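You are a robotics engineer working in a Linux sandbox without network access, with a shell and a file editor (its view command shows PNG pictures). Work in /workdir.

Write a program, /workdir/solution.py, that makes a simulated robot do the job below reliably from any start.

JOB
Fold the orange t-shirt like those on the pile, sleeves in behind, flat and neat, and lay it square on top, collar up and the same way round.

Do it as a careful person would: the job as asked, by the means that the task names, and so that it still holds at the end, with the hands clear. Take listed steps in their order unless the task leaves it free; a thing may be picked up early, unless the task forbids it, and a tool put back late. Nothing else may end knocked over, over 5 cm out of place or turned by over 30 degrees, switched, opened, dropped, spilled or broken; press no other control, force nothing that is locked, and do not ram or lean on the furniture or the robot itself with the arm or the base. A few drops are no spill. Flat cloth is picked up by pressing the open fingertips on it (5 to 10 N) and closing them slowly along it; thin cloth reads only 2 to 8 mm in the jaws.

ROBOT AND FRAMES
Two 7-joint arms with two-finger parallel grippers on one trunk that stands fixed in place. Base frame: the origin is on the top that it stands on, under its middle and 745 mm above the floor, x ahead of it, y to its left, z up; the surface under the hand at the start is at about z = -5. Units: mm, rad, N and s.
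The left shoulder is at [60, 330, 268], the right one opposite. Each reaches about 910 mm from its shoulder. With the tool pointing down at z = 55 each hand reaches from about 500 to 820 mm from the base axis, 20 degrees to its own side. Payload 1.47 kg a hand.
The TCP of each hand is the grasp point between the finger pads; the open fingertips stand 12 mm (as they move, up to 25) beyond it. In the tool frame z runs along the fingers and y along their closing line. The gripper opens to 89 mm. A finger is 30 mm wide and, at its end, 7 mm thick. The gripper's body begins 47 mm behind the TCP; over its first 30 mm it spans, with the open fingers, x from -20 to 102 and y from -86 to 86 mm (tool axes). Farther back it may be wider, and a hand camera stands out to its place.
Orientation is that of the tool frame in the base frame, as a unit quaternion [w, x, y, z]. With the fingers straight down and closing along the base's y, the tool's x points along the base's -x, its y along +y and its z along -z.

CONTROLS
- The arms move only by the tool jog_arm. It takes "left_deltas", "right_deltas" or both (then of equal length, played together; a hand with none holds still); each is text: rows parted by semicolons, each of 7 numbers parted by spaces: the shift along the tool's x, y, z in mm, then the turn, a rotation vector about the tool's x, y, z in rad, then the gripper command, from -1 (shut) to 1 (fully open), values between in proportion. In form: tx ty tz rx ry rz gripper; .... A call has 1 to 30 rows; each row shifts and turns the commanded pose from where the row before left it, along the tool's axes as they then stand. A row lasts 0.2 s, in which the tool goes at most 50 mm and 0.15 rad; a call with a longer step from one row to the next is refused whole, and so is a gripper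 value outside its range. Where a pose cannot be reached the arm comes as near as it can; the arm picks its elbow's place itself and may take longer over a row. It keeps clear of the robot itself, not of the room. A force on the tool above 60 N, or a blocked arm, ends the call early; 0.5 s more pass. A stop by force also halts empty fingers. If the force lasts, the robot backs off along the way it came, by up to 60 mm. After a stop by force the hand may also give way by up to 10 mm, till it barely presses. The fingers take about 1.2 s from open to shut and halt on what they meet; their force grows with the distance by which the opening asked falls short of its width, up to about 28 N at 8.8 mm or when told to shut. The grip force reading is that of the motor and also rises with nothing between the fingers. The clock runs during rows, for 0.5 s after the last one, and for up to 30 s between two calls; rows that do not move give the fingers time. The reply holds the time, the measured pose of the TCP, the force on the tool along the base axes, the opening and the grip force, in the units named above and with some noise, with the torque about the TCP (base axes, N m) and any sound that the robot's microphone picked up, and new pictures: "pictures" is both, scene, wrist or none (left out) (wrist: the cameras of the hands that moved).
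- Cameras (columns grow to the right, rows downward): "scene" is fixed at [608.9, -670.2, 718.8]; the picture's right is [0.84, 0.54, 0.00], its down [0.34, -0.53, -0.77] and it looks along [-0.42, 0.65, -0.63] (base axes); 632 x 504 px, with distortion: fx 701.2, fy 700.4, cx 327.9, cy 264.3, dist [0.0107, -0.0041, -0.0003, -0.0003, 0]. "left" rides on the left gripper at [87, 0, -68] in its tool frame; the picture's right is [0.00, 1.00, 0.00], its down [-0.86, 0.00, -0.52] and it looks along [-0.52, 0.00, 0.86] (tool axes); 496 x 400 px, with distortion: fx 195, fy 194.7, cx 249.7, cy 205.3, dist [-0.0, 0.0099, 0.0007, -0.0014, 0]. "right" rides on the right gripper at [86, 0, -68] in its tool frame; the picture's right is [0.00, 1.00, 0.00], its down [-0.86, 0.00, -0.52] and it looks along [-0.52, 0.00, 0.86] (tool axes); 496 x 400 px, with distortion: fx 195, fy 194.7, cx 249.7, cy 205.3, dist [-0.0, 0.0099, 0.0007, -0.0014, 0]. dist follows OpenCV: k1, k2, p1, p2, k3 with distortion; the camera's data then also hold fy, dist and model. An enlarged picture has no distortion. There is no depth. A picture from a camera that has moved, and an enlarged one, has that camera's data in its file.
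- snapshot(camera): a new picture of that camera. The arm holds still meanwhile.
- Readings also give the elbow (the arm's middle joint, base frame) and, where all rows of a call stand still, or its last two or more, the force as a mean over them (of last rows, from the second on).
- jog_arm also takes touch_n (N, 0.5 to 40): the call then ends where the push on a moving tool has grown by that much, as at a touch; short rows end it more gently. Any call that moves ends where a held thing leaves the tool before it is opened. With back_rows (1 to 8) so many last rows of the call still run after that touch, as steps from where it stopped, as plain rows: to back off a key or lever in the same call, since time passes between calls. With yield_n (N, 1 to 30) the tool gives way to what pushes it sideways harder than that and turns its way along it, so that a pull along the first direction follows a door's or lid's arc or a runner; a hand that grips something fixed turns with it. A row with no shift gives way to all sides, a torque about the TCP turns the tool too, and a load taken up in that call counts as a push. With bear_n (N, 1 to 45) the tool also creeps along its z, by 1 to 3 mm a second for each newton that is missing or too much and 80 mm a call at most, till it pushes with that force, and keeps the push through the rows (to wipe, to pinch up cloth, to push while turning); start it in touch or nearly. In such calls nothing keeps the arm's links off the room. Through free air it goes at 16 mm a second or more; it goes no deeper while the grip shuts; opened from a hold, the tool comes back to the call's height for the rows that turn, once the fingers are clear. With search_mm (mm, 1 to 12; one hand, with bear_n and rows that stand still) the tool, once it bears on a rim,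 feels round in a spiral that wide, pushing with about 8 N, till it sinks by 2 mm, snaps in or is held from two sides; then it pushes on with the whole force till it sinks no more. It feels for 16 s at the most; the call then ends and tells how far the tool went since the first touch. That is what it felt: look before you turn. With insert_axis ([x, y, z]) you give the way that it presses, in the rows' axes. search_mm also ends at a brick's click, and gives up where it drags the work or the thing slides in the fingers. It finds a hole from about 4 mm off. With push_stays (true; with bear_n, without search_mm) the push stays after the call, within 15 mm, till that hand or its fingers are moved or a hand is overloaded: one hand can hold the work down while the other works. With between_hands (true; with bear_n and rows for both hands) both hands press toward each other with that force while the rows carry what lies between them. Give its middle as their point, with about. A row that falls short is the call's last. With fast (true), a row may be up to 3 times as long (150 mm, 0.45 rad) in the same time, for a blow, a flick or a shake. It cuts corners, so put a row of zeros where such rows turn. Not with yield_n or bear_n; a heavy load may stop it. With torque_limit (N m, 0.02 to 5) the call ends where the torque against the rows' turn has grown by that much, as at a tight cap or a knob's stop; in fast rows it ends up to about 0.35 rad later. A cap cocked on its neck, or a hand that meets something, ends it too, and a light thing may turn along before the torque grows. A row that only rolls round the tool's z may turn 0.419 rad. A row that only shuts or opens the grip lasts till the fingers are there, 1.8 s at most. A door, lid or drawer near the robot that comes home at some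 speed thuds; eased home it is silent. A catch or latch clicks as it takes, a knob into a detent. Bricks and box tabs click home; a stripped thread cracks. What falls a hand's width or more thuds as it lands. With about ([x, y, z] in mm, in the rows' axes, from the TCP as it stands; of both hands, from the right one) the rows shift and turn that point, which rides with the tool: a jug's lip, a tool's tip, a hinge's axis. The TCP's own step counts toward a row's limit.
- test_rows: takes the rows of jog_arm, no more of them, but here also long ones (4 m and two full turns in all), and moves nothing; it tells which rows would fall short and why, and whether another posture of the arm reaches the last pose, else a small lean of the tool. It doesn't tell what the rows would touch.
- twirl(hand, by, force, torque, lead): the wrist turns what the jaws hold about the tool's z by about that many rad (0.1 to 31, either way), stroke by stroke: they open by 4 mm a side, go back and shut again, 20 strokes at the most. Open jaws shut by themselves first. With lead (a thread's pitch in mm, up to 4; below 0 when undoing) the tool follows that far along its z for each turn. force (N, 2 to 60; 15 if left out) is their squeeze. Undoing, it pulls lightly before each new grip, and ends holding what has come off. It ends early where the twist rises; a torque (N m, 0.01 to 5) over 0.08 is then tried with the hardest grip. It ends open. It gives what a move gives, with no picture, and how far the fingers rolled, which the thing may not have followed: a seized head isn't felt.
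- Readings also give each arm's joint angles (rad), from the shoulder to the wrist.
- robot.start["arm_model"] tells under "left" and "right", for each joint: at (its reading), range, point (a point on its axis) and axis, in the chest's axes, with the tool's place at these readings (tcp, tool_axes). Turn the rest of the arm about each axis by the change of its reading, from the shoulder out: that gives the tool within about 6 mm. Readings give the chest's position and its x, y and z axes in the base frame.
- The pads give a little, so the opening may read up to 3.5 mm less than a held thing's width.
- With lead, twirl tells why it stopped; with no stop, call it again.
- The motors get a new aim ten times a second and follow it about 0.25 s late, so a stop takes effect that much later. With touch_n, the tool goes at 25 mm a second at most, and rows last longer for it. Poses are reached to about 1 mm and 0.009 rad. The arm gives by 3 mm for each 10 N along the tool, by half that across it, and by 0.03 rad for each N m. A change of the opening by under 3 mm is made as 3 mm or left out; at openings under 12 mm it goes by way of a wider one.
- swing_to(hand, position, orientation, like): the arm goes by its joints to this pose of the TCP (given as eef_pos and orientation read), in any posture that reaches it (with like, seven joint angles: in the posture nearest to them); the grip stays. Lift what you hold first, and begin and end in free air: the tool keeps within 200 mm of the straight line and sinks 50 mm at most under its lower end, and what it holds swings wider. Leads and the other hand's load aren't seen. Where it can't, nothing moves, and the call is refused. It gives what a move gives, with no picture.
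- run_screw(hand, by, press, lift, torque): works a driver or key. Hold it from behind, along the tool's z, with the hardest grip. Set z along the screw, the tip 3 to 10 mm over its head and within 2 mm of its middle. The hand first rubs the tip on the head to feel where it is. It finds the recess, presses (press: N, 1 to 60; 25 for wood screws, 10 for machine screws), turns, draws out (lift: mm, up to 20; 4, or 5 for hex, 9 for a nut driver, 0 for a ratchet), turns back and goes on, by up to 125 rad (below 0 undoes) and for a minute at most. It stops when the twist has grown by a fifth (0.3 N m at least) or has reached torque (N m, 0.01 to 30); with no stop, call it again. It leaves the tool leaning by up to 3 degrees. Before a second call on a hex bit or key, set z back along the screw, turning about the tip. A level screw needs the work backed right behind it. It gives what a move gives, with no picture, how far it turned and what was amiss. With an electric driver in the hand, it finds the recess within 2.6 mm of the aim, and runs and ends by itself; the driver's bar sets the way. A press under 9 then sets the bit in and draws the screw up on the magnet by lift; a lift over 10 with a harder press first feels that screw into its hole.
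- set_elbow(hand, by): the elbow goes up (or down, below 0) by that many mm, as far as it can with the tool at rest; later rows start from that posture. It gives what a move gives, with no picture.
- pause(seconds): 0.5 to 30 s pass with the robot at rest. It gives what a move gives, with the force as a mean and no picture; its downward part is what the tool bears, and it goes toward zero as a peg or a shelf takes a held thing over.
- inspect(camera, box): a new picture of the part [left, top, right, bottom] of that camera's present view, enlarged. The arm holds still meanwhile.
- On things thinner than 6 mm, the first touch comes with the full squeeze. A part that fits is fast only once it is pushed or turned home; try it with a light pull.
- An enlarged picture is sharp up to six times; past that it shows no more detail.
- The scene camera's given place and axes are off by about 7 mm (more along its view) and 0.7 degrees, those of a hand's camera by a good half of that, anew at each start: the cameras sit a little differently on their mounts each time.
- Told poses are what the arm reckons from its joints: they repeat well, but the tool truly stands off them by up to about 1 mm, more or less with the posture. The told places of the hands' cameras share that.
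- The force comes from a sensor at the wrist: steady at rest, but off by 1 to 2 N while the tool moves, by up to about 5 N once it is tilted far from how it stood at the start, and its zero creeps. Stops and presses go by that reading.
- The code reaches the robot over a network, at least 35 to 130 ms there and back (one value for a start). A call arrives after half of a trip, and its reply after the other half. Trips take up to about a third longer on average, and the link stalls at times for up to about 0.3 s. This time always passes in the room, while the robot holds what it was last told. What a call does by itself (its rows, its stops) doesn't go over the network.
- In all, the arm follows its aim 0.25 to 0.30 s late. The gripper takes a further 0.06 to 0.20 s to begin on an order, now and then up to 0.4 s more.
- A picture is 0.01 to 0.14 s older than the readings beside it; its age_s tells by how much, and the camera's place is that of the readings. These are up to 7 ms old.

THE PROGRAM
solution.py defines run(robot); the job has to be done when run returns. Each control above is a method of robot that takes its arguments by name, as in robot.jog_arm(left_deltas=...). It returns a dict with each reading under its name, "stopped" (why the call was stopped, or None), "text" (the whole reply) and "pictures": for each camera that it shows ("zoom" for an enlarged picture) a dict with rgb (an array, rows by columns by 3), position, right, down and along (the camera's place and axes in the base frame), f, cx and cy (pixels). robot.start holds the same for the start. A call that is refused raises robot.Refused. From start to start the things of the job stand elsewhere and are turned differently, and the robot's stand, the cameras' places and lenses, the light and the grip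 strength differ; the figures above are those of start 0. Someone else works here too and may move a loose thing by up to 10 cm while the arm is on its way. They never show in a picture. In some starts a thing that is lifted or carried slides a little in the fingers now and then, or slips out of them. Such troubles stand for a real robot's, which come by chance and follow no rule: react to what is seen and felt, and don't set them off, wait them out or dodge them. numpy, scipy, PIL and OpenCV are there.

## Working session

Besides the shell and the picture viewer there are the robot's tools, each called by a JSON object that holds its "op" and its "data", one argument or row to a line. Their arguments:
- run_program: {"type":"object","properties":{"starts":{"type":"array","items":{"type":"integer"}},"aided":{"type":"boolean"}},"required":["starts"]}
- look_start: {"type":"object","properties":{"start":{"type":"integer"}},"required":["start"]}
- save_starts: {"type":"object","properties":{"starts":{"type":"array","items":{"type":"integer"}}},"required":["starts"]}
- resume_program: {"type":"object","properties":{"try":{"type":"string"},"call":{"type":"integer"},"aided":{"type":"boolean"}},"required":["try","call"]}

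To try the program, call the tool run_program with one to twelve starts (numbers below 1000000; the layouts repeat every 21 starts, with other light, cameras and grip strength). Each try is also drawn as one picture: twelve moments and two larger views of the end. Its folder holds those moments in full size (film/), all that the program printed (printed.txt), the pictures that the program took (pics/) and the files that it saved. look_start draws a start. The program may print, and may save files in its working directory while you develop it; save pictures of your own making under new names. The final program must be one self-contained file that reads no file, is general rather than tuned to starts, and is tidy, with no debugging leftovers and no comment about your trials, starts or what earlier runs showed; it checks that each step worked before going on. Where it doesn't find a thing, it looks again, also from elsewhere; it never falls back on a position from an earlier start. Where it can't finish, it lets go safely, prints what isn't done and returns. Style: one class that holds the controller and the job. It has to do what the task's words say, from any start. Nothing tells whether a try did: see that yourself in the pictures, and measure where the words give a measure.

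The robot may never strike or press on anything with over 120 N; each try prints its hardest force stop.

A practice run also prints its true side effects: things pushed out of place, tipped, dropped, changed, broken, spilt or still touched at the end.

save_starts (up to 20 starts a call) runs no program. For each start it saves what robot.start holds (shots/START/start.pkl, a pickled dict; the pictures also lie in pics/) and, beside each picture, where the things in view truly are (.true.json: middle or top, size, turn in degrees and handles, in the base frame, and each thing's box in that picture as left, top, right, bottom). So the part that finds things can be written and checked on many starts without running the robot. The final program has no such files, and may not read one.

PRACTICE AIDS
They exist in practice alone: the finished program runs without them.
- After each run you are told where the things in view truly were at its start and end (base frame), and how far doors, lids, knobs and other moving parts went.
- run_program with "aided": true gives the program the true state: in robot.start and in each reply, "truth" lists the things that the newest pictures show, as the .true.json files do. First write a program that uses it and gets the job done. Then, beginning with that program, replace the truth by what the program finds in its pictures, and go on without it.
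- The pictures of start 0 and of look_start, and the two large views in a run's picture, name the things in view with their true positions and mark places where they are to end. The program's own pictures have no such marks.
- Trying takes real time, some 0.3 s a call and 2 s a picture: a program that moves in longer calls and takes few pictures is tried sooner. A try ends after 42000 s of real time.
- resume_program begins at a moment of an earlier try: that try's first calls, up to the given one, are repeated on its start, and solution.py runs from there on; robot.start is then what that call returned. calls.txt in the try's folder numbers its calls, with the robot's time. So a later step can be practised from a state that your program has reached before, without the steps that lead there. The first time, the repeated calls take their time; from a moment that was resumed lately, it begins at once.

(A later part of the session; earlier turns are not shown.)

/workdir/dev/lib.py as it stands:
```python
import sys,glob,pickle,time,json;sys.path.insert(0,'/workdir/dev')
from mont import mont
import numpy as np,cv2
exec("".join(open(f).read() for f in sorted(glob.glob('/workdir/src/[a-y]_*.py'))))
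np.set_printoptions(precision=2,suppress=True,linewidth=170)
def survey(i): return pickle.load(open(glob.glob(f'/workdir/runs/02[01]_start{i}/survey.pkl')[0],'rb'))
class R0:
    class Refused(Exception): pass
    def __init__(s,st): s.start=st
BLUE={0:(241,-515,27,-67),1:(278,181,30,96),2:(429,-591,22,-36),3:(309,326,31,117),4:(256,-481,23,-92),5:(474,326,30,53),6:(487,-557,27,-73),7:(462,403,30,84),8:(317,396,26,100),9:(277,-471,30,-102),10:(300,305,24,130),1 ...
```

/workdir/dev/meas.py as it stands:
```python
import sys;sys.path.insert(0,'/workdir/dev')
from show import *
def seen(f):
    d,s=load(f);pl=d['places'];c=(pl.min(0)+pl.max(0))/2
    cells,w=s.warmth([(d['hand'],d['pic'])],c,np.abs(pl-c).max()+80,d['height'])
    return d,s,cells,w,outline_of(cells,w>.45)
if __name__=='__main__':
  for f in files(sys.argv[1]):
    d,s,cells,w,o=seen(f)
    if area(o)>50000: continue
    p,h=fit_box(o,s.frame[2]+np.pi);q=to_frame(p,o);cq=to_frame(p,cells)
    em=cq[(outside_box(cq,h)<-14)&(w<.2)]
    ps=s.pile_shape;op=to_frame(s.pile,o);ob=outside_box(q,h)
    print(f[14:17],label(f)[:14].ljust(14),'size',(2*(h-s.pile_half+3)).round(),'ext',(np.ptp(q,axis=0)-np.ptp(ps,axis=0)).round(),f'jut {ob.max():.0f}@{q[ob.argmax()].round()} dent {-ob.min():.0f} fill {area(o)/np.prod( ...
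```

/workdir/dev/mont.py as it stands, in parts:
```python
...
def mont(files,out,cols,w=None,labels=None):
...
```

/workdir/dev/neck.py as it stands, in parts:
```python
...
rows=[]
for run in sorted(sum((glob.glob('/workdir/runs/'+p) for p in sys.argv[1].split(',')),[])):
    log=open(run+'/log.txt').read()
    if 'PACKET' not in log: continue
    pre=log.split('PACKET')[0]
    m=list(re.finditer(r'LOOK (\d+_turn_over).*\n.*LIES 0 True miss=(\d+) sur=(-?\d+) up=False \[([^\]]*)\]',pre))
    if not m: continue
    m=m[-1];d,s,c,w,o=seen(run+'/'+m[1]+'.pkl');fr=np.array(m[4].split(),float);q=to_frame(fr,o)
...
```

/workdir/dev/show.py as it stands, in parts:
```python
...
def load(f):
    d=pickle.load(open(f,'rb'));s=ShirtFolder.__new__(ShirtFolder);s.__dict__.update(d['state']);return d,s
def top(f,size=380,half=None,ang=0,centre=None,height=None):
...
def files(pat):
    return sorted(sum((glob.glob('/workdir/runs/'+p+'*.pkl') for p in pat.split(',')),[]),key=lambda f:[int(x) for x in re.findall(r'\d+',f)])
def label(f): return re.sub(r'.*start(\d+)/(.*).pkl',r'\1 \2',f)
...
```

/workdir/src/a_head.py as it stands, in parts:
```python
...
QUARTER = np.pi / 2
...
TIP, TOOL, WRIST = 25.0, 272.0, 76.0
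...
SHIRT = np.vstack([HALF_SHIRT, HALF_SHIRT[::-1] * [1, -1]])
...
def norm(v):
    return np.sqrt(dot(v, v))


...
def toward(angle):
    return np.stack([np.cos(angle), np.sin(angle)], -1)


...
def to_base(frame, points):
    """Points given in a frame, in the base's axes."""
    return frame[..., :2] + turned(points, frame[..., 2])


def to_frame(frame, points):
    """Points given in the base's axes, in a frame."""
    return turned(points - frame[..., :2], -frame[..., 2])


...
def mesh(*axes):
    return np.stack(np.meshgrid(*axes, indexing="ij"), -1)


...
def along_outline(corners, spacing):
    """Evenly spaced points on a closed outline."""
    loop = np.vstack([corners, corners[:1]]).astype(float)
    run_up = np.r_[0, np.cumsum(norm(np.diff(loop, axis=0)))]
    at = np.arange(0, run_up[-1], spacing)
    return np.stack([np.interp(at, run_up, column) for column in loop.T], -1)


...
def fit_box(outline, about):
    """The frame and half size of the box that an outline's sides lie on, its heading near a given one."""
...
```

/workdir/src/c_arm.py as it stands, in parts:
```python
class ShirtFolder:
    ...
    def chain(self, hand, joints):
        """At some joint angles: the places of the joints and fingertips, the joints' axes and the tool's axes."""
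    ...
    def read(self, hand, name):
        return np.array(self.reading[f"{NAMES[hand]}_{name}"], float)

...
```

```bash
cd /workdir && cat > dev/neck2.py <<'E'
import sys;sys.path.insert(0,'/workdir/dev')
from meas import *
import warnings;warnings.simplefilter('ignore')
def collar(q):
    T=along_outline(SHIRT,3);T=T[(T[:,0]>400)&(np.abs(T[:,1])<72)]-(424,0)
    G=mesh(424+np.arange(-40,21,3.),np.arange(-45,46,3.),np.arange(-.24,.25,.08)).reshape(-1,3)
    c=np.minimum(cKDTree(q).query(to_base(G[:,None],T))[0],10).mean(1);return G[c.argmin()],c.min()
rows=[]
for run in sorted(sum((glob.glob('/workdir/runs/'+p) for p in sys.argv[1].split(',')),[])):
    log=open(run+'/log.txt').read()
    if 'PACKET' not in log: continue
    pre=log.split('PACKET')[0]
    m=list(re.finditer(r'LOOK (\d+_turn_over).*\n.*LIES 0 True miss=(\d+) sur=(-?\d+) up=False \[([^\]]*)\]',pre))
    if not m: continue
    out=''
    for k in re.finditer(r'LOOK (\d+_\w+).*\n(?:.*LIES \d False.*\n)?.*LIES (\d) True miss=(\d+) sur=(-?\d+) up=\w+ \[([^\]]*)\]',pre[m[-1].start():]):
        d,s,c,w,o=seen(run+'/'+k[1]+'.pkl');fr=np.array(k[5].split(),float);q=to_frame(fr,o)
        if k[2]=='3': break
        g,e=collar(q);out+=f" | {k[2]}: c{g[1]:4.0f} x{g[0]:.0f} e{e:.1f}"
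        if k[2]=='2':
            ch=q[np.abs(q[:,0]-370)<15,1]-g[1];out+=f" sh {ch.max():.0f},{ch.min():.0f}"
    p,h=fit_box(o,s.frame[2]+np.pi)
    neck=[to_frame(p,np.array(t['neck'][:2],float))[1] for t in d['truth'] or [] if t['name'].startswith('orange')]
    rows.append((neck[0] if neck else 99,f"{run[14:].replace('_start',' '):10} miss {m[-1][2]:>2} neck {-neck[0] if neck else np.nan:4.0f}"+out))
for r in sorted(rows): print(r[1])
E
python3 dev/neck2.py '069*,07*'; grep -h "LIES 0" runs/07[789]*/log.txt | wc -l; for r in runs/07[789]*; do n=$(grep -c "LIES 0" $r/log.txt); [ $n -gt 1 ] && echo $r $(grep -E "LIES 0|forced|LOOK.*free_hem" $r/log.txt | sed -E 's/.*LIES 0 (.).* miss=([0-9]+) sur=(-?[0-9]+) up=(.).*/\2\/\3\4/; s/.*forced.*/ FORCED /; s/.*free_hem.*/H/'); done
```

```text
078 21000  miss 25 neck   24 | 0: c  12 x432 e2.7 | 1: c  12 x432 e4.4 | 2: c  12 x429 e4.3 sh 90,-98 | 2: c  12 x429 e4.2 sh 62,-100
078 21023  miss 17 neck   17 | 0: c   6 x414 e2.7 | 1: c  15 x414 e2.1 | 2: c  24 x414 e2.3 sh 68,-110
069 229    miss  7 neck   13 | 0: c   0 x420 e4.0 | 1: c   6 x420 e3.6 | 2: c   6 x417 e3.9 sh 85,-96
078 21002  miss  8 neck   12 | 0: c   6 x426 e1.5 | 1: c   6 x426 e1.7 | 2: c   9 x423 e2.1 sh 82,-99
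078 21018  miss 11 neck    7 | 0: c   0 x426 e1.6 | 1: c   3 x423 e1.2 | 2: c   9 x423 e1.4 sh 79,-95
077 236    miss 20 neck    4 | 0: c   0 x432 e2.6 | 1: c  12 x432 e3.5 | 2: c   3 x432 e3.4 sh 91,-93
077 237    miss  7 neck    3 | 0: c   3 x426 e1.7 | 1: c  -3 x426 e3.2 | 2: c   0 x423 e2.0 sh 93,-89
069 212    miss 15 neck    2 | 0: c   0 x423 e1.8 | 1: c   3 x423 e1.8 | 2: c   6 x423 e1.8 sh 82,-95
078 21019  miss 15 neck    2 | 0: c  -3 x426 e1.9 | 1: c  -6 x426 e2.0 | 2: c  -3 x423 e1.8 sh 89,-82 | 2: c   3 x423 e1.7 sh 84,-89
069 213    miss 18 neck    2 | 0: c   0 x423 e1.3 | 1: c  -3 x423 e1.6 | 1: c   3 x423 e2.3 | 2: c   3 x423 e1.7 sh 88,-96
078 21009  miss 13 neck    1 | 0: c  -3 x426 e4.0 | 1: c  15 x432 e4.4 | 2: c   9 x423 e4.3 sh 79,-98
077 234    miss 30 neck    0 | 0: c  21 x432 e3.3 | 1: c   9 x429 e3.6 | 2: c   6 x429 e3.0 sh 93,-93 | 2: c  12 x429 e3.7 sh 68,-96
069 222    miss 19 neck    0 | 0: c   6 x429 e2.6 | 1: c  12 x429 e3.3 | 2: c   0 x426 e2.4 sh 94,-96
069 211    miss 10 neck    0 | 0: c   0 x432 e3.9 | 1: c   3 x432 e3.8 | 2: c   0 x426 e3.4 sh 102,-93 | 2: c   3 x429 e3.9 sh 89,-97
069 225    miss  7 neck   -1 | 0: c   0 x426 e1.3 | 1: c   3 x423 e2.0 | 2: c   6 x426 e1.5 sh 84,-98
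077 232    miss  8 neck   -2 | 0: c   6 x417 e2.8 | 1: c  -3 x423 e1.7 | 2: c  -3 x423 e2.1 sh 88,-80
069 216    miss  9 neck   -3 | 0: c  -3 x429 e2.4 | 1: c  -3 x423 e2.2 | 2: c   3 x423 e1.6 sh 91,-90
078 21017  miss 21 neck   -4 | 0: c  12 x423 e3.9 | 1: c   9 x426 e3.6 | 2: c   9 x423 e4.0 sh 79,-98
069 217    miss 11 neck   -4 | 0: c  -3 x429 e2.3 | 1: c   0 x426 e2.1 | 2: c   0 x426 e1.9 sh 91,-89
078 21012  miss 17 neck   -4 | 0: c   0 x423 e1.5 | 1: c  -6 x423 e1.6 | 2: c  -6 x423 e1.7 sh 91,-78
077 233    miss 10 neck   -5 | 0: c   3 x423 e1.9 | 1: c  -6 x423 e1.7 | 2: c  -3 x426 e1.9 sh 91,-79
077 241    miss 29 neck   -8 | 0: c  -6 x420 e2.9 | 1: c   0 x426 e3.1 | 2: c  -3 x426 e2.5 sh 90,-77
077 246    miss 17 neck   -8 | 0: c   0 x429 e2.4 | 1: c  -6 x429 e3.2 | 2: c  -6 x426 e2.2 sh 104,-81 | 2: c  -9 x426 e2.9 sh 92,-77
077 245    miss  9 neck  -10 | 0: c   3 x426 e1.3 | 1: c  -3 x426 e1.8 | 2: c   0 x426 e1.4 sh 92,-88
069 215    miss 18 neck  -10 | 0: c   0 x429 e1.7 | 1: c   3 x426 e2.5 | 2: c  -3 x426 e1.9 sh 98,-87
069 228    miss 30 neck  -10 | 0: c   0 x429 e2.5 | 1: c  -3 x426 e2.9 | 2: c  -6 x426 e2.7 sh 103,-83
069 226    miss 26 neck  -11 | 0: c  -9 x432 e3.7 | 1: c -15 x435 e4.0 | 2: c -12 x435 e4.2 sh 104,-80
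078 21006  miss 16 neck  -11 | 0: c   0 x432 e3.1 | 1: c -15 x429 e3.6 | 2: c  -6 x429 e3.1 sh 103,-80 | 2: c  -3 x429 e3.7 sh 87,-83
078 21005  miss 15 neck  -12 | 0: c  -3 x426 e2.1 | 1: c  -3 x423 e1.9 | 1: c   6 x429 e3.8 | 2: c  -3 x426 e2.4 sh 88,-81
078 21013  miss 18 neck  -15 | 0: c  -6 x429 e2.7 | 1: c  -6 x426 e2.6 | 2: c   3 x426 e2.0 sh 94,-89
069 224    miss 15 neck  -16 | 0: c -15 x429 e3.5 | 1: c  -6 x432 e4.0 | 2: c -18 x429 e3.7 sh 120,-74 | 2: c -18 x429 e3.9 sh 109,-77
077 247    miss 10 neck  -17 | 0: c  -6 x426 e2.6 | 1: c -21 x423 e2.4 | 2: c -15 x426 e2.3 sh 106,-72
078 21007  miss 15 neck  -18 | 0: c   6 x429 e2.5 | 1: c  -3 x426 e2.5 | 2: c  -6 x423 e2.5 sh 96,-81
079 20     miss 26 neck  nan | 0: c  -3 x423 e1.6 | 1: c  -3 x423 e1.7 | 2: c   0 x423 e1.6 sh 92,-88
079 42001  miss 15 neck  nan | 0: c   0 x429 e1.7 | 1: c   3 x426 e1.8 | 2: c   6 x426 e1.7 sh 81,-92
079 42002  miss  8 neck  nan | 0: c   0 x429 e1.6 | 1: c   9 x426 e1.6 | 2: c  15 x423 e1.6 sh 74,-103
079 42003  miss  9 neck  nan | 0: c  -3 x423 e2.3 | 1: c -15 x420 e2.0 | 2: c -12 x420 e1.8 sh 100,-77
079 42004  miss 14 neck  nan | 0: c   3 x426 e1.5 | 1: c   0 x426 e3.2 | 2: c   0 x426 e2.0 sh 88,-91
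079 42008  miss 13 neck  nan | 0: c   3 x426 e1.6 | 1: c  -3 x426 e1.7 | 2: c   0 x426 e1.6 sh 84,-87
079 42009  miss 13 neck  nan | 0: c   6 x420 e2.3 | 1: c   3 x420 e2.7 | 2: c   0 x420 e2.3 sh 83,-89
079 42010  miss 11 neck  nan | 0: c   0 x429 e3.0 | 1: c  -3 x429 e3.8 | 2: c   3 x423 e3.0 sh 86,-94
079 42011  miss 26 neck  nan | 0: c  15 x429 e3.2 | 1: c  12 x429 e3.3 | 2: c  12 x432 e3.4 sh 73,-99
079 42014  miss 29 neck  nan | 0: c   6 x429 e1.3 | 1: c -15 x426 e1.8 | 2: c -15 x423 e2.0 sh 123,-70 | 2: c  -6 x426 e1.8 sh 89,-71
079 42016  miss 24 neck  nan | 0: c   9 x429 e3.1 | 1: c   6 x429 e3.6 | 2: c   0 x429 e3.0 sh 87,-85
62
runs/077_start233 H H H H 25/13T 10/8F
runs/077_start243 H 19/9F 22/17T H H H H H H 28/16T 14/7F
runs/077_start249 H 20/9F H H 106/8T 82/12F 100/9T 79/31F 94/6T 83/14F 93/5T
runs/077_start250 H 13/9F H H H H 172/24F H H
runs/078_start21000 H 25/16F FORCED H H H H 23/7F
runs/078_start21005 H 15/9F FORCED H H H 12/10T 16/9F
runs/078_start21009 H H H 154/13T H 13/8F FORCED H H H H
runs/078_start21013 H 18/11F FORCED H H H 29/7T 31/7F
runs/078_start21018 H 11/12F FORCED H H H H 19/14F
runs/078_start21019 H 15/7F FORCED H H H H 150/35F H
runs/078_start21023 H H 29/8T 17/6F
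runs/079_start42003 H H H H H 8/8T 9/3F
runs/079_start42008 H 34/15F 12/11T 13/5F
runs/079_start42009 H H 106/31T H 14/7T 7/5T 13/7F
```

```bash
cd /workdir && for r in 079_start42002 078_start21002 078_start21023; do grep -hE -A60 -m1 "PACKET" runs/$r/log.txt | grep -E "PACKET|HOLD|TROUBLE|SLID|shift" | cut -c1-220; echo; done;  grep -hE "PACKET|HOLD|TROUBLE|SLID" runs/079_start42002/log.txt | tail -14; grep -H PACKET runs/079*/log.txt | cut -c6-160
```

```text
#96 [2956s t=None] PACKET [188. 210.] -2.33 over [5. 6.] jut 6 lack 5 edges [214. 253. 167. 168.]
#98 [2970s t=None] HOLD room=9 cost=29 0:[454.0, -199.0] yaw=-1.2 tilt=0.43,0.44 j3=-0.2 1:[322.0, -253.0] yaw=-1.2 tilt=0.36,0.32 j3=-1.0
#103 [3106s t=374.8]   move<shift  446 -202 22 o=7.5 F=-2 1 4 q=0.9 1.0 -0.1 1.1 0.5 1.2 -0.6 | 333 -248 23 o=7.5 F=0 1 6 q=1.3 -0.3 -1.4 3.0 -1.3 0.2 2.3
#104 [3384s t=381.5]   move<shift  451 -422 92 o=6.8 F=0 0 0 q=1.5 1.3 -0.7 0.9 0.6 0.4 2.2 | 554 -497 98 o=6.8 F=-0 1 0 q=1.9 -1.3 -1.6 1.5 -1.1 1.8 -0.9
#105 [3445s t=383.2]   move<shift  433 -427 69 o=32.0 F=-0 -0 0 q=1.5 1.4 -0.7 0.9 0.6 0.3 2.3 | 568 -486 71 o=31.6 F=0 0 1 q=2.0 -1.3 -1.7 1.5 -1.1 1.7 -0.9
#106 [3476s t=384.4]   shift<stack  434 -427 69 o=32.0 F=-1 1 -0 q=1.5 1.4 -0.7 0.9 0.6 0.3 2.3 | 568 -486 71 o=31.6 F=0 0 1 q=2.0 -1.3 -1.7 1.5 -1.1 1.7 -0.9
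#107 [3514s t=386.2]   move<shift  399 -416 131 o=32.0 F=-1 0 -0 q=1.6 1.2 -0.8 0.9 0.6 0.7 2.3 | 605 -500 132 o=31.6 F=0 0 0 q=2.2 -1.3 -1.7 1.2 -1.1 1.9 -1.0
#111 [3523s t=None] HOLD room=31 cost=0 1:[468.0, -380.0] yaw=1.2 tilt=0.00,0.00 j3=0.0
#120 [3766s t=None] PACKET [ 3. -1.] -0.16 over [ 2. 13.] jut 5 lack 4 edges [ 10.  17.  -4. -12.]
#120 [3773s t=None] HOLD room=-8 cost=93 0:[446.0, -420.0] yaw=-2.1 tilt=0.48,0.61 j3=0.1 1:[569.0, -500.0] yaw=-2.1 tilt=0.40,0.36 j3=0.2
#120 [3773s t=None] TROUBLE shift: the arms have no room for the next step
#124 [3782s t=None] HOLD room=31 cost=0 1:[468.0, -380.0] yaw=1.2 tilt=0.00,0.00 j3=0.0
#132 [3975s t=None] PACKET [ 4. -1.] -0.16 over [ 5. 14.] jut 5 lack 2 edges [ 12.  17.  -6. -13.]
#132 [3982s t=None] HOLD room=-5 cost=72 0:[445.0, -418.0] yaw=-2.2 tilt=0.48,0.60 j3=0.0 1:[570.0, -501.0] yaw=1.0 tilt=0.40,0.36 j3=0.1
#137 [4043s t=480.0]   move<shift  449 -416 62 o=7.5 F=0 -0 3 q=1.1 1.2 -0.1 0.9 -0.5 0.3 -0.6 | 565 -496 65 o=8.5 F=-2 2 5 q=-0.5 0.7 0.1 1.5 0.0 1.3 -1.3
#138 [4132s t=484.2]   move<shift  431 -423 67 o=32.0 F=0 -0 1 q=1.2 1.2 -0.1 0.9 -0.5 0.3 -0.4 | 570 -492 67 o=32.3 F=0 0 0 q=-0.4 0.7 0.2 1.5 -0.1 1.3 -1.4
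#139 [4148s t=485.3]   shift<stack  431 -423 67 o=32.0 F=0 -0 0 q=1.2 1.2 -0.1 0.9 -0.5 0.3 -0.4 | 570 -492 67 o=32.3 F=0 0 0 q=-0.4 0.7 0.2 1.5 -0.1 1.3 -1.4
#140 [4169s t=487.0]   move<shift  397 -410 132 o=32.3 F=-1 0 -0 q=1.2 1.0 -0.0 0.9 -0.4 0.7 -0.5 | 607 -507 132 o=32.3 F=0 0 0 q=-0.4 0.8 0.2 1.2 -0.1 1.6 -1.4

#95 [2809s t=None] PACKET [149. 224.] -2.07 over [-4. 10.] jut 7 lack 10 edges [162. 268. 135. 194.]
#97 [2817s t=None] HOLD room=14 cost=11 0:[476.0, -206.0] yaw=-1.1 tilt=0.41,0.42 j3=-0.3 1:[350.0, -271.0] yaw=-1.1 tilt=0.41,0.42 j3=-1.2
#102 [2976s t=364.1]   move<shift  470 -210 24 o=9.6 F=-1 -1 4 q=0.9 1.1 -0.2 0.9 0.6 1.3 -0.6 | 359 -268 22 o=7.2 F=-0 -0 5 q=1.3 -1.1 -1.7 2.9 -1.8 0.8 2.3
#103 [3307s t=370.7]   move<shift  459 -420 64 o=8.7 F=2 -2 2 q=1.4 1.4 -0.7 0.8 0.8 0.3 1.8 | 576 -508 67 o=6.9 F=-4 1 2 q=2.1 -1.4 -1.6 1.3 -1.1 1.9 -0.8
#104 [3362s t=372.0]   move<shift  456 -420 68 o=31.5 F=0 -0 0 q=1.4 1.4 -0.7 0.9 0.7 0.3 1.9 | 579 -508 69 o=31.5 F=-0 -0 -0 q=2.1 -1.4 -1.6 1.2 -1.1 1.9 -0.8
#105 [3392s t=373.0]   shift<stack  456 -420 68 o=31.5 F=0 -0 0 q=1.4 1.4 -0.7 0.9 0.7 0.3 1.9 | 578 -508 69 o=31.5 F=-0 -0 -0 q=2.1 -1.4 -1.6 1.3 -1.1 1.9 -0.8
#106 [3427s t=374.6]   move<shift  427 -402 131 o=31.5 F=-0 -0 -0 q=1.5 1.2 -0.8 0.9 0.7 0.7 1.9 | 609 -530 132 o=31.5 F=-1 -1 -0 q=2.3 -1.3 -1.6 0.9 -1.1 2.0 -0.9
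#111 [3437s t=None] HOLD room=31 cost=0 1:[496.0, -381.0] yaw=1.0 tilt=0.00,0.00 j3=0.0
#120 [3746s t=None] PACKET [3. 2.] -0.09 over [10.  8.] jut 11 lack 11 edges [ 6. 12. -2. -6.]
#120 [3746s t=None] SLIDE [ 510.44 -477.2     0.97] to [ 427.96 -594.15    0.96]
#120 [3746s t=None] HOLD room=26 cost=0 1:[600.0, -345.0] yaw=1.0 tilt=0.38,0.38 j3=0.0
#126 [3823s t=None] SLID [-1.31 -9.26  0.04]
#126 [3823s t=None] SLIDE [ 426.65 -603.41    1.01] to [ 427.96 -594.15    0.96]
#126 [3823s t=None] SLID [-1.31 -9.26  0.04]

#119 [4065s t=None] PACKET [298. 169.] -1.56 over [9. 0.] jut 10 lack 14 edges [275. 189. 315. 140.]
#121 [4108s t=None] HOLD room=-0 cost=33 0:[526.0, -118.0] yaw=-0.6 tilt=0.42,0.33 j3=-0.2 1:[456.0, -230.0] yaw=-0.6 tilt=0.41,0.32 j3=0.2
#126 [4257s t=506.4]   move<shift  523 -127 24 o=9.2 F=-1 -2 6 q=0.7 0.9 -0.1 1.4 0.6 0.9 -0.3 | 461 -224 23 o=8.4 F=1 2 7 q=-0.0 0.2 0.3 2.6 1.3 0.2 -0.4
#127 [4586s t=513.7]   move<shift  414 -452 62 o=32.4 F=-0 -1 3 q=1.4 1.4 -0.5 0.8 0.6 0.1 1.9 | 522 -538 67 o=31.6 F=1 0 1 q=-0.3 0.6 -0.1 1.7 0.1 1.2 -1.5
#128 [4622s t=514.7]   shift<stack  414 -453 62 o=32.4 F=0 -1 2 q=1.4 1.4 -0.5 0.8 0.6 0.1 1.9 | 522 -538 67 o=31.6 F=0 0 1 q=-0.3 0.6 -0.1 1.7 0.1 1.2 -1.5
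#129 [4667s t=516.3]   move<shift  382 -438 131 o=32.4 F=0 -0 0 q=1.5 1.2 -0.6 0.9 0.6 0.6 2.0 | 556 -558 132 o=31.6 F=0 0 0 q=-0.4 0.6 -0.1 1.4 0.1 1.4 -1.5
#133 [4676s t=None] HOLD room=31 cost=0 1:[447.0, -416.0] yaw=1.0 tilt=0.00,0.00 j3=0.0
#141 [4937s t=None] PACKET [2. 1.] -0.11 over [8. 6.] jut 7 lack 6 edges [ 7.  7. -4. -8.]
#141 [4937s t=None] SLIDE [ 463.58 -511.99    1.  ] to [ 426.33 -592.69    0.96]
#141 [4937s t=None] HOLD room=25 cost=0 1:[550.0, -377.0] yaw=1.0 tilt=0.38,0.38 j3=0.0
#147 [4987s t=None] SLID [ 2.43 -1.14  0.06]
#147 [4987s t=None] SLIDE [ 428.76 -593.83    1.02] to [ 426.33 -592.69    0.96]
#147 [4987s t=None] SLID [ 2.43 -1.14  0.06]

#111 [3523s t=None] HOLD room=31 cost=0 1:[468.0, -380.0] yaw=1.2 tilt=0.00,0.00 j3=0.0
#120 [3766s t=None] PACKET [ 3. -1.] -0.16 over [ 2. 13.] jut 5 lack 4 edges [ 10.  17.  -4. -12.]
#120 [3773s t=None] HOLD room=-8 cost=93 0:[446.0, -420.0] yaw=-2.1 tilt=0.48,0.61 j3=0.1 1:[569.0, -500.0] yaw=-2.1 tilt=0.40,0.36 j3=0.2
#120 [3773s t=None] TROUBLE shift: the arms have no room for the next step
#124 [3782s t=None] HOLD room=31 cost=0 1:[468.0, -380.0] yaw=1.2 tilt=0.00,0.00 j3=0.0
#132 [3975s t=None] PACKET [ 4. -1.] -0.16 over [ 5. 14.] jut 5 lack 2 edges [ 12.  17.  -6. -13.]
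#132 [3982s t=None] HOLD room=-5 cost=72 0:[445.0, -418.0] yaw=-2.2 tilt=0.48,0.60 j3=0.0 1:[570.0, -501.0] yaw=1.0 tilt=0.40,0.36 j3=0.1
#144 [4174s t=None] HOLD room=31 cost=0 1:[474.0, -378.0] yaw=1.1 tilt=0.00,0.00 j3=0.0
#153 [4329s t=None] PACKET [-1. -1.] -0.11 over [-0. 19.] jut 5 lack 5 edges [  3.  13.  -5. -12.]
#153 [4329s t=None] SLIDE [ 502.24 -471.63    1.13] to [ 427.37 -595.01    0.95]
#153 [4329s t=None] HOLD room=25 cost=0 1:[571.0, -327.0] yaw=1.1 tilt=0.38,0.38 j3=0.0
#159 [4363s t=None] SLID [0.05 0.53 0.02]
#159 [4363s t=None] SLIDE [ 427.42 -594.48    0.97] to [ 427.37 -595.01    0.95]
#159 [4363s t=None] SLID [0.05 0.53 0.02]
079_start20/log.txt:#98 [2891s t=None] PACKET [-12. 515.] 1.68 over [-11.   2.] jut 4 lack 17 edges [-25. 539.   0. 496.]
079_start20/log.txt:#111 [3152s t=None] PACKET [-39. 459.] 1.35 over [ 2. -1.] jut 3 lack 7 edges [-45. 488. -40. 428.]
079_start20/log.txt:#134 [3910s t=None] PACKET [-2.  0.] -0.05 over [12. 10.] jut 8 lack 3 edges [ 3.  4. -7. -8.]
079_start42001/log.txt:#95 [2846s t=None] PACKET [ -2. 495.] 1.61 over [ 2. -5.] jut 6 lack 9 edges [-23. 519.  18. 476.]
079_start42001/log.txt:#108 [3150s t=None] PACKET [-47. 377.] 1.27 over [ 0. -4.] jut 5 lack 8 edges [-51. 408. -46. 344.]
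079_start42001/log.txt:#129 [3876s t=None] PACKET [-3. -3.] -0.04 over [5. 2.] jut 6 lack 4 edges [ 2. -2. -5. -5.]
079_start42002/log.txt:#96 [2956s t=None] PACKET [188. 210.] -2.33 over [5. 6.] jut 6 lack 5 edges [214. 253. 167. 168.]
079_start42002/log.txt:#120 [3766s t=None] PACKET [ 3. -1.] -0.16 over [ 2. 13.] jut 5 lack 4 edges [ 10.  17.  -4. -12.]
079_start42002/log.txt:#132 [3975s t=None] PACKET [ 4. -1.] -0.16 over [ 5. 14.] jut 5 lack 2 edges [ 12.  17.  -6. -13.]
079_start42002/log.txt:#153 [4329s t=None] PACKET [-1. -1.] -0.11 over [-0. 19.] jut 5 lack 5 edges [  3.  13.  -5. -12.]
079_start42003/log.txt:#185 [5944s t=None] PACKET [228. 487.] 1.19 over [10. -0.] jut 8 lack 7 edges [229. 525. 214. 450.]
079_start42003/log.txt:#211 [6363s t=None] PACKET [4. 2.] -0.06 over [10.  9.] jut 9 lack 10 edges [ 9.  8. -0. -7.]
079_start42004/log.txt:#90 [2775s t=None] PACKET [218. 530.] 1.12 over [ 3. -3.] jut 10 lack 14 edges [216. 565. 204. 490.]
079_start42004/log.txt:#115 [3631s t=None] PACKET [-0. -5.] -0.02 over [13.  5.] jut 8 lack 14 edges [  6.  -5.  -6. -11.]
079_start42008/log.txt:#123 [3692s t=None] PACKET [-80. 266.] -2.13 over [ 9. -4.] jut 6 lack 9 edges [-65. 306. -90. 229.]
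079_start42008/log.txt:#147 [4268s t=None] PACKET [-6. -1.] 0.05 over [ 5. -0.] jut 6 lack 8 edges [-1.  0. -9. -3.]
079_start42009/log.txt:#154 [4952s t=None] PACKET [ 89. 571.] 0.87 over [1. 9.] jut 4 lack 7 edges [ 95. 612.  64. 527.]
079_start42009/log.txt:#177 [5369s t=None] PACKET [-2.  1.] -0.03 over [ 7. 10.] jut 7 lack 3 edges [ 4.  4. -6. -6.]
079_start42010/log.txt:#87 [2587s t=None] PACKET [359. 480.] 1.06 over [9. 2.] jut 5 lack 15 edges [370. 512. 338. 431.]
079_start42010/log.txt:#100 [3012s t=None] PACKET [241. 268.] 1.09 over [9. 0.] jut 4 lack 13 edges [249. 301. 222. 223.]
079_start42010/log.txt:#122 [3782s t=None] PACKET [-6. -3.] -0.05 over [13.  7.] jut 7 lack 5 edges [ -1.   4. -11. -12.]
079_start42011/log.txt:#91 [2819s t=None] PACKET [ -7. 285.] -2.08 over [3. 0.] jut 4 lack 11 edges [  7. 332.  -9. 254.]
079_start42011/log.txt:#114 [3709s t=None] PACKET [-1.  0.] -0.08 over [-1.  0.] jut 5 lack 8 edges [ 0.  7. -4. -0.]
079_start42014/log.txt:#108 [2920s t=None] PACKET [-10. 223.] -1.51 over [5. 7.] jut 7 lack 13 edges [-31. 245.   2. 195.]
079_start42014/log.txt:#132 [3709s t=None] PACKET [-3. -1.] 0.03 over [7. 9.] jut 10 lack 18 edges [ 4.  2. -3. -8.]
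079_start42016/log.txt:#93 [2874s t=None] PACKET [ 68. 850.] 1.31 over [-2.  1.] jut 4 lack 11 edges [ 63. 869.  64. 822.]
079_start42016/log.txt:#118 [3887s t=None] PACKET [-4. -3.] 0.01 over [-6.  2.] jut 6 lack 12 edges [-7. -1. -0. -4.]
```

View /workdir/runs/079_start42002/film.png

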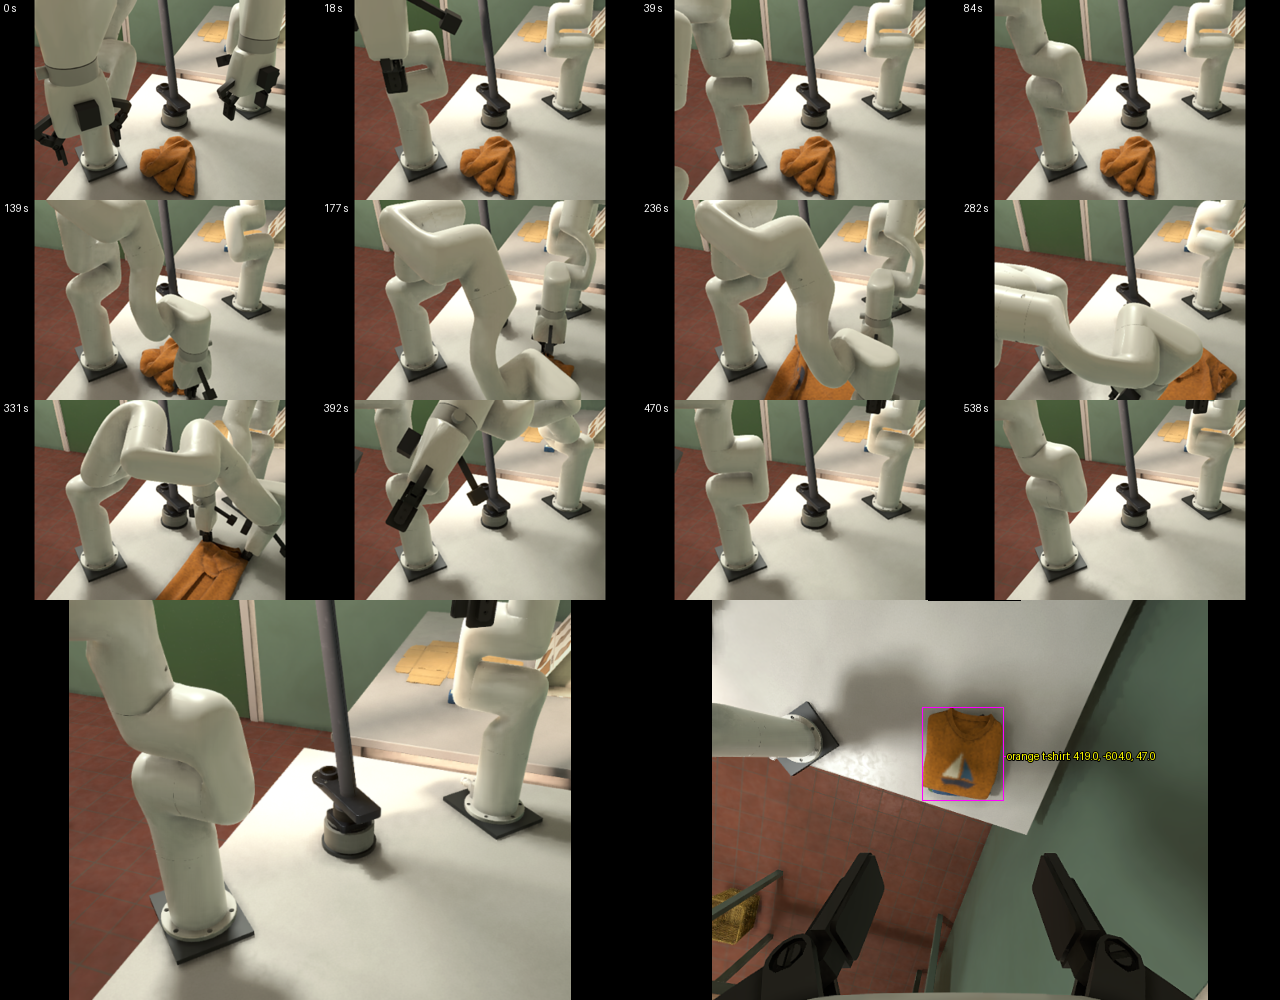

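```bash
cd /workdir && cat > dev/twist.py <<'E'
import sys;sys.path.insert(0,'/workdir/dev')
from show import *
rows=[]
for run in sorted(sum((glob.glob('/workdir/runs/'+p) for p in sys.argv[1].split(',')),[])):
    L=open(run+'/log.txt').read().split('\n');prev=None;q=None
    for l in L:
        if 'LOOK' in l: look=l.split('LOOK ')[1].split()[0]
        if '  shift<' in l: q=[(np.array(m[0].split(),float),np.array(m[1].split(),float)) for m in re.findall(r'(-?\d+ -?\d+ -?\d+) o=[^q]*q=([-\d. ]+)',l)]
        m=re.search(r'PACKET \[([^\]]*)\] (-?[\d.]+)',l)
        if m:
            if q and prev is not None and norm(np.array(m[1].split(),float))<40:
                d,s=load(f'{run}/{look}.pkl');o=[]
                for h,(p,j) in enumerate(q):
                    pl,pv,ax=s.chain(h,j);J=np.cross(pv,pl[7]-TIP*ax[:,2]-pl[:7]).T;j=j+np.linalg.pinv(J)@(p-pl[7]+TIP*ax[:,2]);ax=s.chain(h,j)[2]
                    o.append((to_frame(s.pile,p[:2])[1],ax[:2,2]@toward(s.pile[2]),ax[:2,1]@toward(s.pile[2])*np.sign(ax[:2,1]@toward(s.pile[2]+QUARTER))))
                o=np.array(sorted(o));tw=float(m[2])+(.025*prev if '079_' in run else 0)
                rows.append((o[1,1]-o[0,1],f"{run[14:]:16} L{int(run.split('start')[1])%21:<2} rot {prev:5.2f} twist {tw:5.2f} pitch(-y,+y) {o[:,1]} yaw {-o[:,2]} pos {m[1]}"))
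            prev=float(m[2]);q=None
for r in sorted(rows): print(f"{r[0]:5.2f}",r[1])
E
python3 dev/twist.py '069*,07[7-9]*'
```

```text
-0.29 078_start21023   L2  rot -1.56 twist -0.11 pitch(-y,+y) [-0.03 -0.32] yaw [0.   0.08] pos 2. 1.
-0.27 077_start232     L1  rot  1.27 twist  0.01 pitch(-y,+y) [ 0.27 -0.01] yaw [ 0.01 -0.1 ] pos -4. -2.
-0.27 079_start42001   L1  rot  1.27 twist -0.01 pitch(-y,+y) [ 0.27 -0.  ] yaw [0.07 0.03] pos -3. -3.
-0.24 079_start42003   L3  rot  1.19 twist -0.03 pitch(-y,+y) [0.39 0.15] yaw [ 0.03 -0.15] pos 4. 2.
-0.23 077_start233     L2  rot -2.07 twist -0.16 pitch(-y,+y) [-0.03 -0.26] yaw [0.01 0.04] pos -8.  6.
-0.23 079_start42002   L2  rot -2.33 twist -0.22 pitch(-y,+y) [-0.03 -0.26] yaw [0.06 0.2 ] pos  3. -1.
-0.21 079_start20      L20 rot  1.35 twist -0.02 pitch(-y,+y) [0.22 0.  ] yaw [ 0.01 -0.1 ] pos -2.  0.
-0.20 079_start42010   L10 rot  1.09 twist -0.02 pitch(-y,+y) [0.2 0. ] yaw [ 0.03 -0.05] pos -6. -3.
-0.19 079_start42002   L2  rot -0.16 twist -0.11 pitch(-y,+y) [-0.06 -0.24] yaw [0.03 0.11] pos -1. -1.
-0.14 079_start42011   L11 rot -2.08 twist -0.13 pitch(-y,+y) [-0.06 -0.2 ] yaw [0.08 0.16] pos -1.  0.
-0.12 078_start21002   L2  rot -2.07 twist -0.09 pitch(-y,+y) [-0.05 -0.16] yaw [0.04 0.07] pos 3. 2.
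-0.10 077_start246     L15 rot -1.73 twist -0.04 pitch(-y,+y) [-0.03 -0.13] yaw [ 0.03 -0.07] pos -5.  3.
-0.08 079_start42004   L4  rot  1.12 twist  0.01 pitch(-y,+y) [ 0.06 -0.02] yaw [-0.02 -0.05] pos -0. -5.
-0.05 079_start42008   L8  rot -2.13 twist -0.00 pitch(-y,+y) [-0.04 -0.09] yaw [0.11 0.11] pos -6. -1.
-0.03 078_start21013   L13 rot -1.92 twist -0.01 pitch(-y,+y) [0.03 0.  ] yaw [0.   0.06] pos  0. -4.
-0.02 078_start21017   L17 rot -0.87 twist -0.02 pitch(-y,+y) [0.03 0.  ] yaw [ 0.01 -0.04] pos -6. -4.
-0.01 079_start42014   L14 rot -1.51 twist -0.01 pitch(-y,+y) [-0.04 -0.05] yaw [0.07 0.09] pos -3. -1.
-0.01 079_start42009   L9  rot  0.87 twist -0.01 pitch(-y,+y) [ 0.   -0.01] yaw [0.03 0.01] pos -2.  1.
 0.02 078_start21009   L9  rot  1.00 twist  0.04 pitch(-y,+y) [-0.    0.01] yaw [ 0.04 -0.  ] pos 2. 5.
 0.02 077_start245     L14 rot -1.74 twist -0.02 pitch(-y,+y) [-0.02  0.  ] yaw [0.05 0.  ] pos 0. 1.
 0.05 079_start42016   L16 rot  1.31 twist  0.04 pitch(-y,+y) [0.04 0.08] yaw [-0.   -0.07] pos -4. -3.
 0.09 078_start21006   L6  rot -0.87 twist  0.06 pitch(-y,+y) [0.   0.09] yaw [ 0.02 -0.03] pos -7.  3.
 0.12 077_start247     L16 rot  1.39 twist  0.05 pitch(-y,+y) [0.04 0.16] yaw [-0.03 -0.08] pos -4. -1.
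 0.17 077_start237     L6  rot -1.55 twist -0.04 pitch(-y,+y) [-0.16  0.01] yaw [-0.   0.1] pos -1.  0.
 0.35 077_start241     L10 rot  0.86 twist -0.03 pitch(-y,+y) [-0.15  0.2 ] yaw [0.01 0.01] pos -4. -6.
 0.62 077_start234     L3  rot  1.17 twist -0.02 pitch(-y,+y) [-0.21  0.41] yaw [ 0.08 -0.07] pos -0. -7.
```

```bash
cd /workdir && python3 - <<'E'
import sys;sys.path.insert(0,'/workdir/dev')
from show import *
F=[]
for r in ('42003','42011','42016'):
    f=files(f'079_start{r}/');k=[x for x in f if 'turn_over' in x][-1];F+=[k]+[x for x in f if x.endswith('_fold.pkl')][-2:]+[x for x in f if 'packet' in x][-1:]
mont([top(f,450)[0] for f in F],'/workdir/dev/m.png',4,labels=[label(f) for f in F])
E
```

```text
(no output)
```

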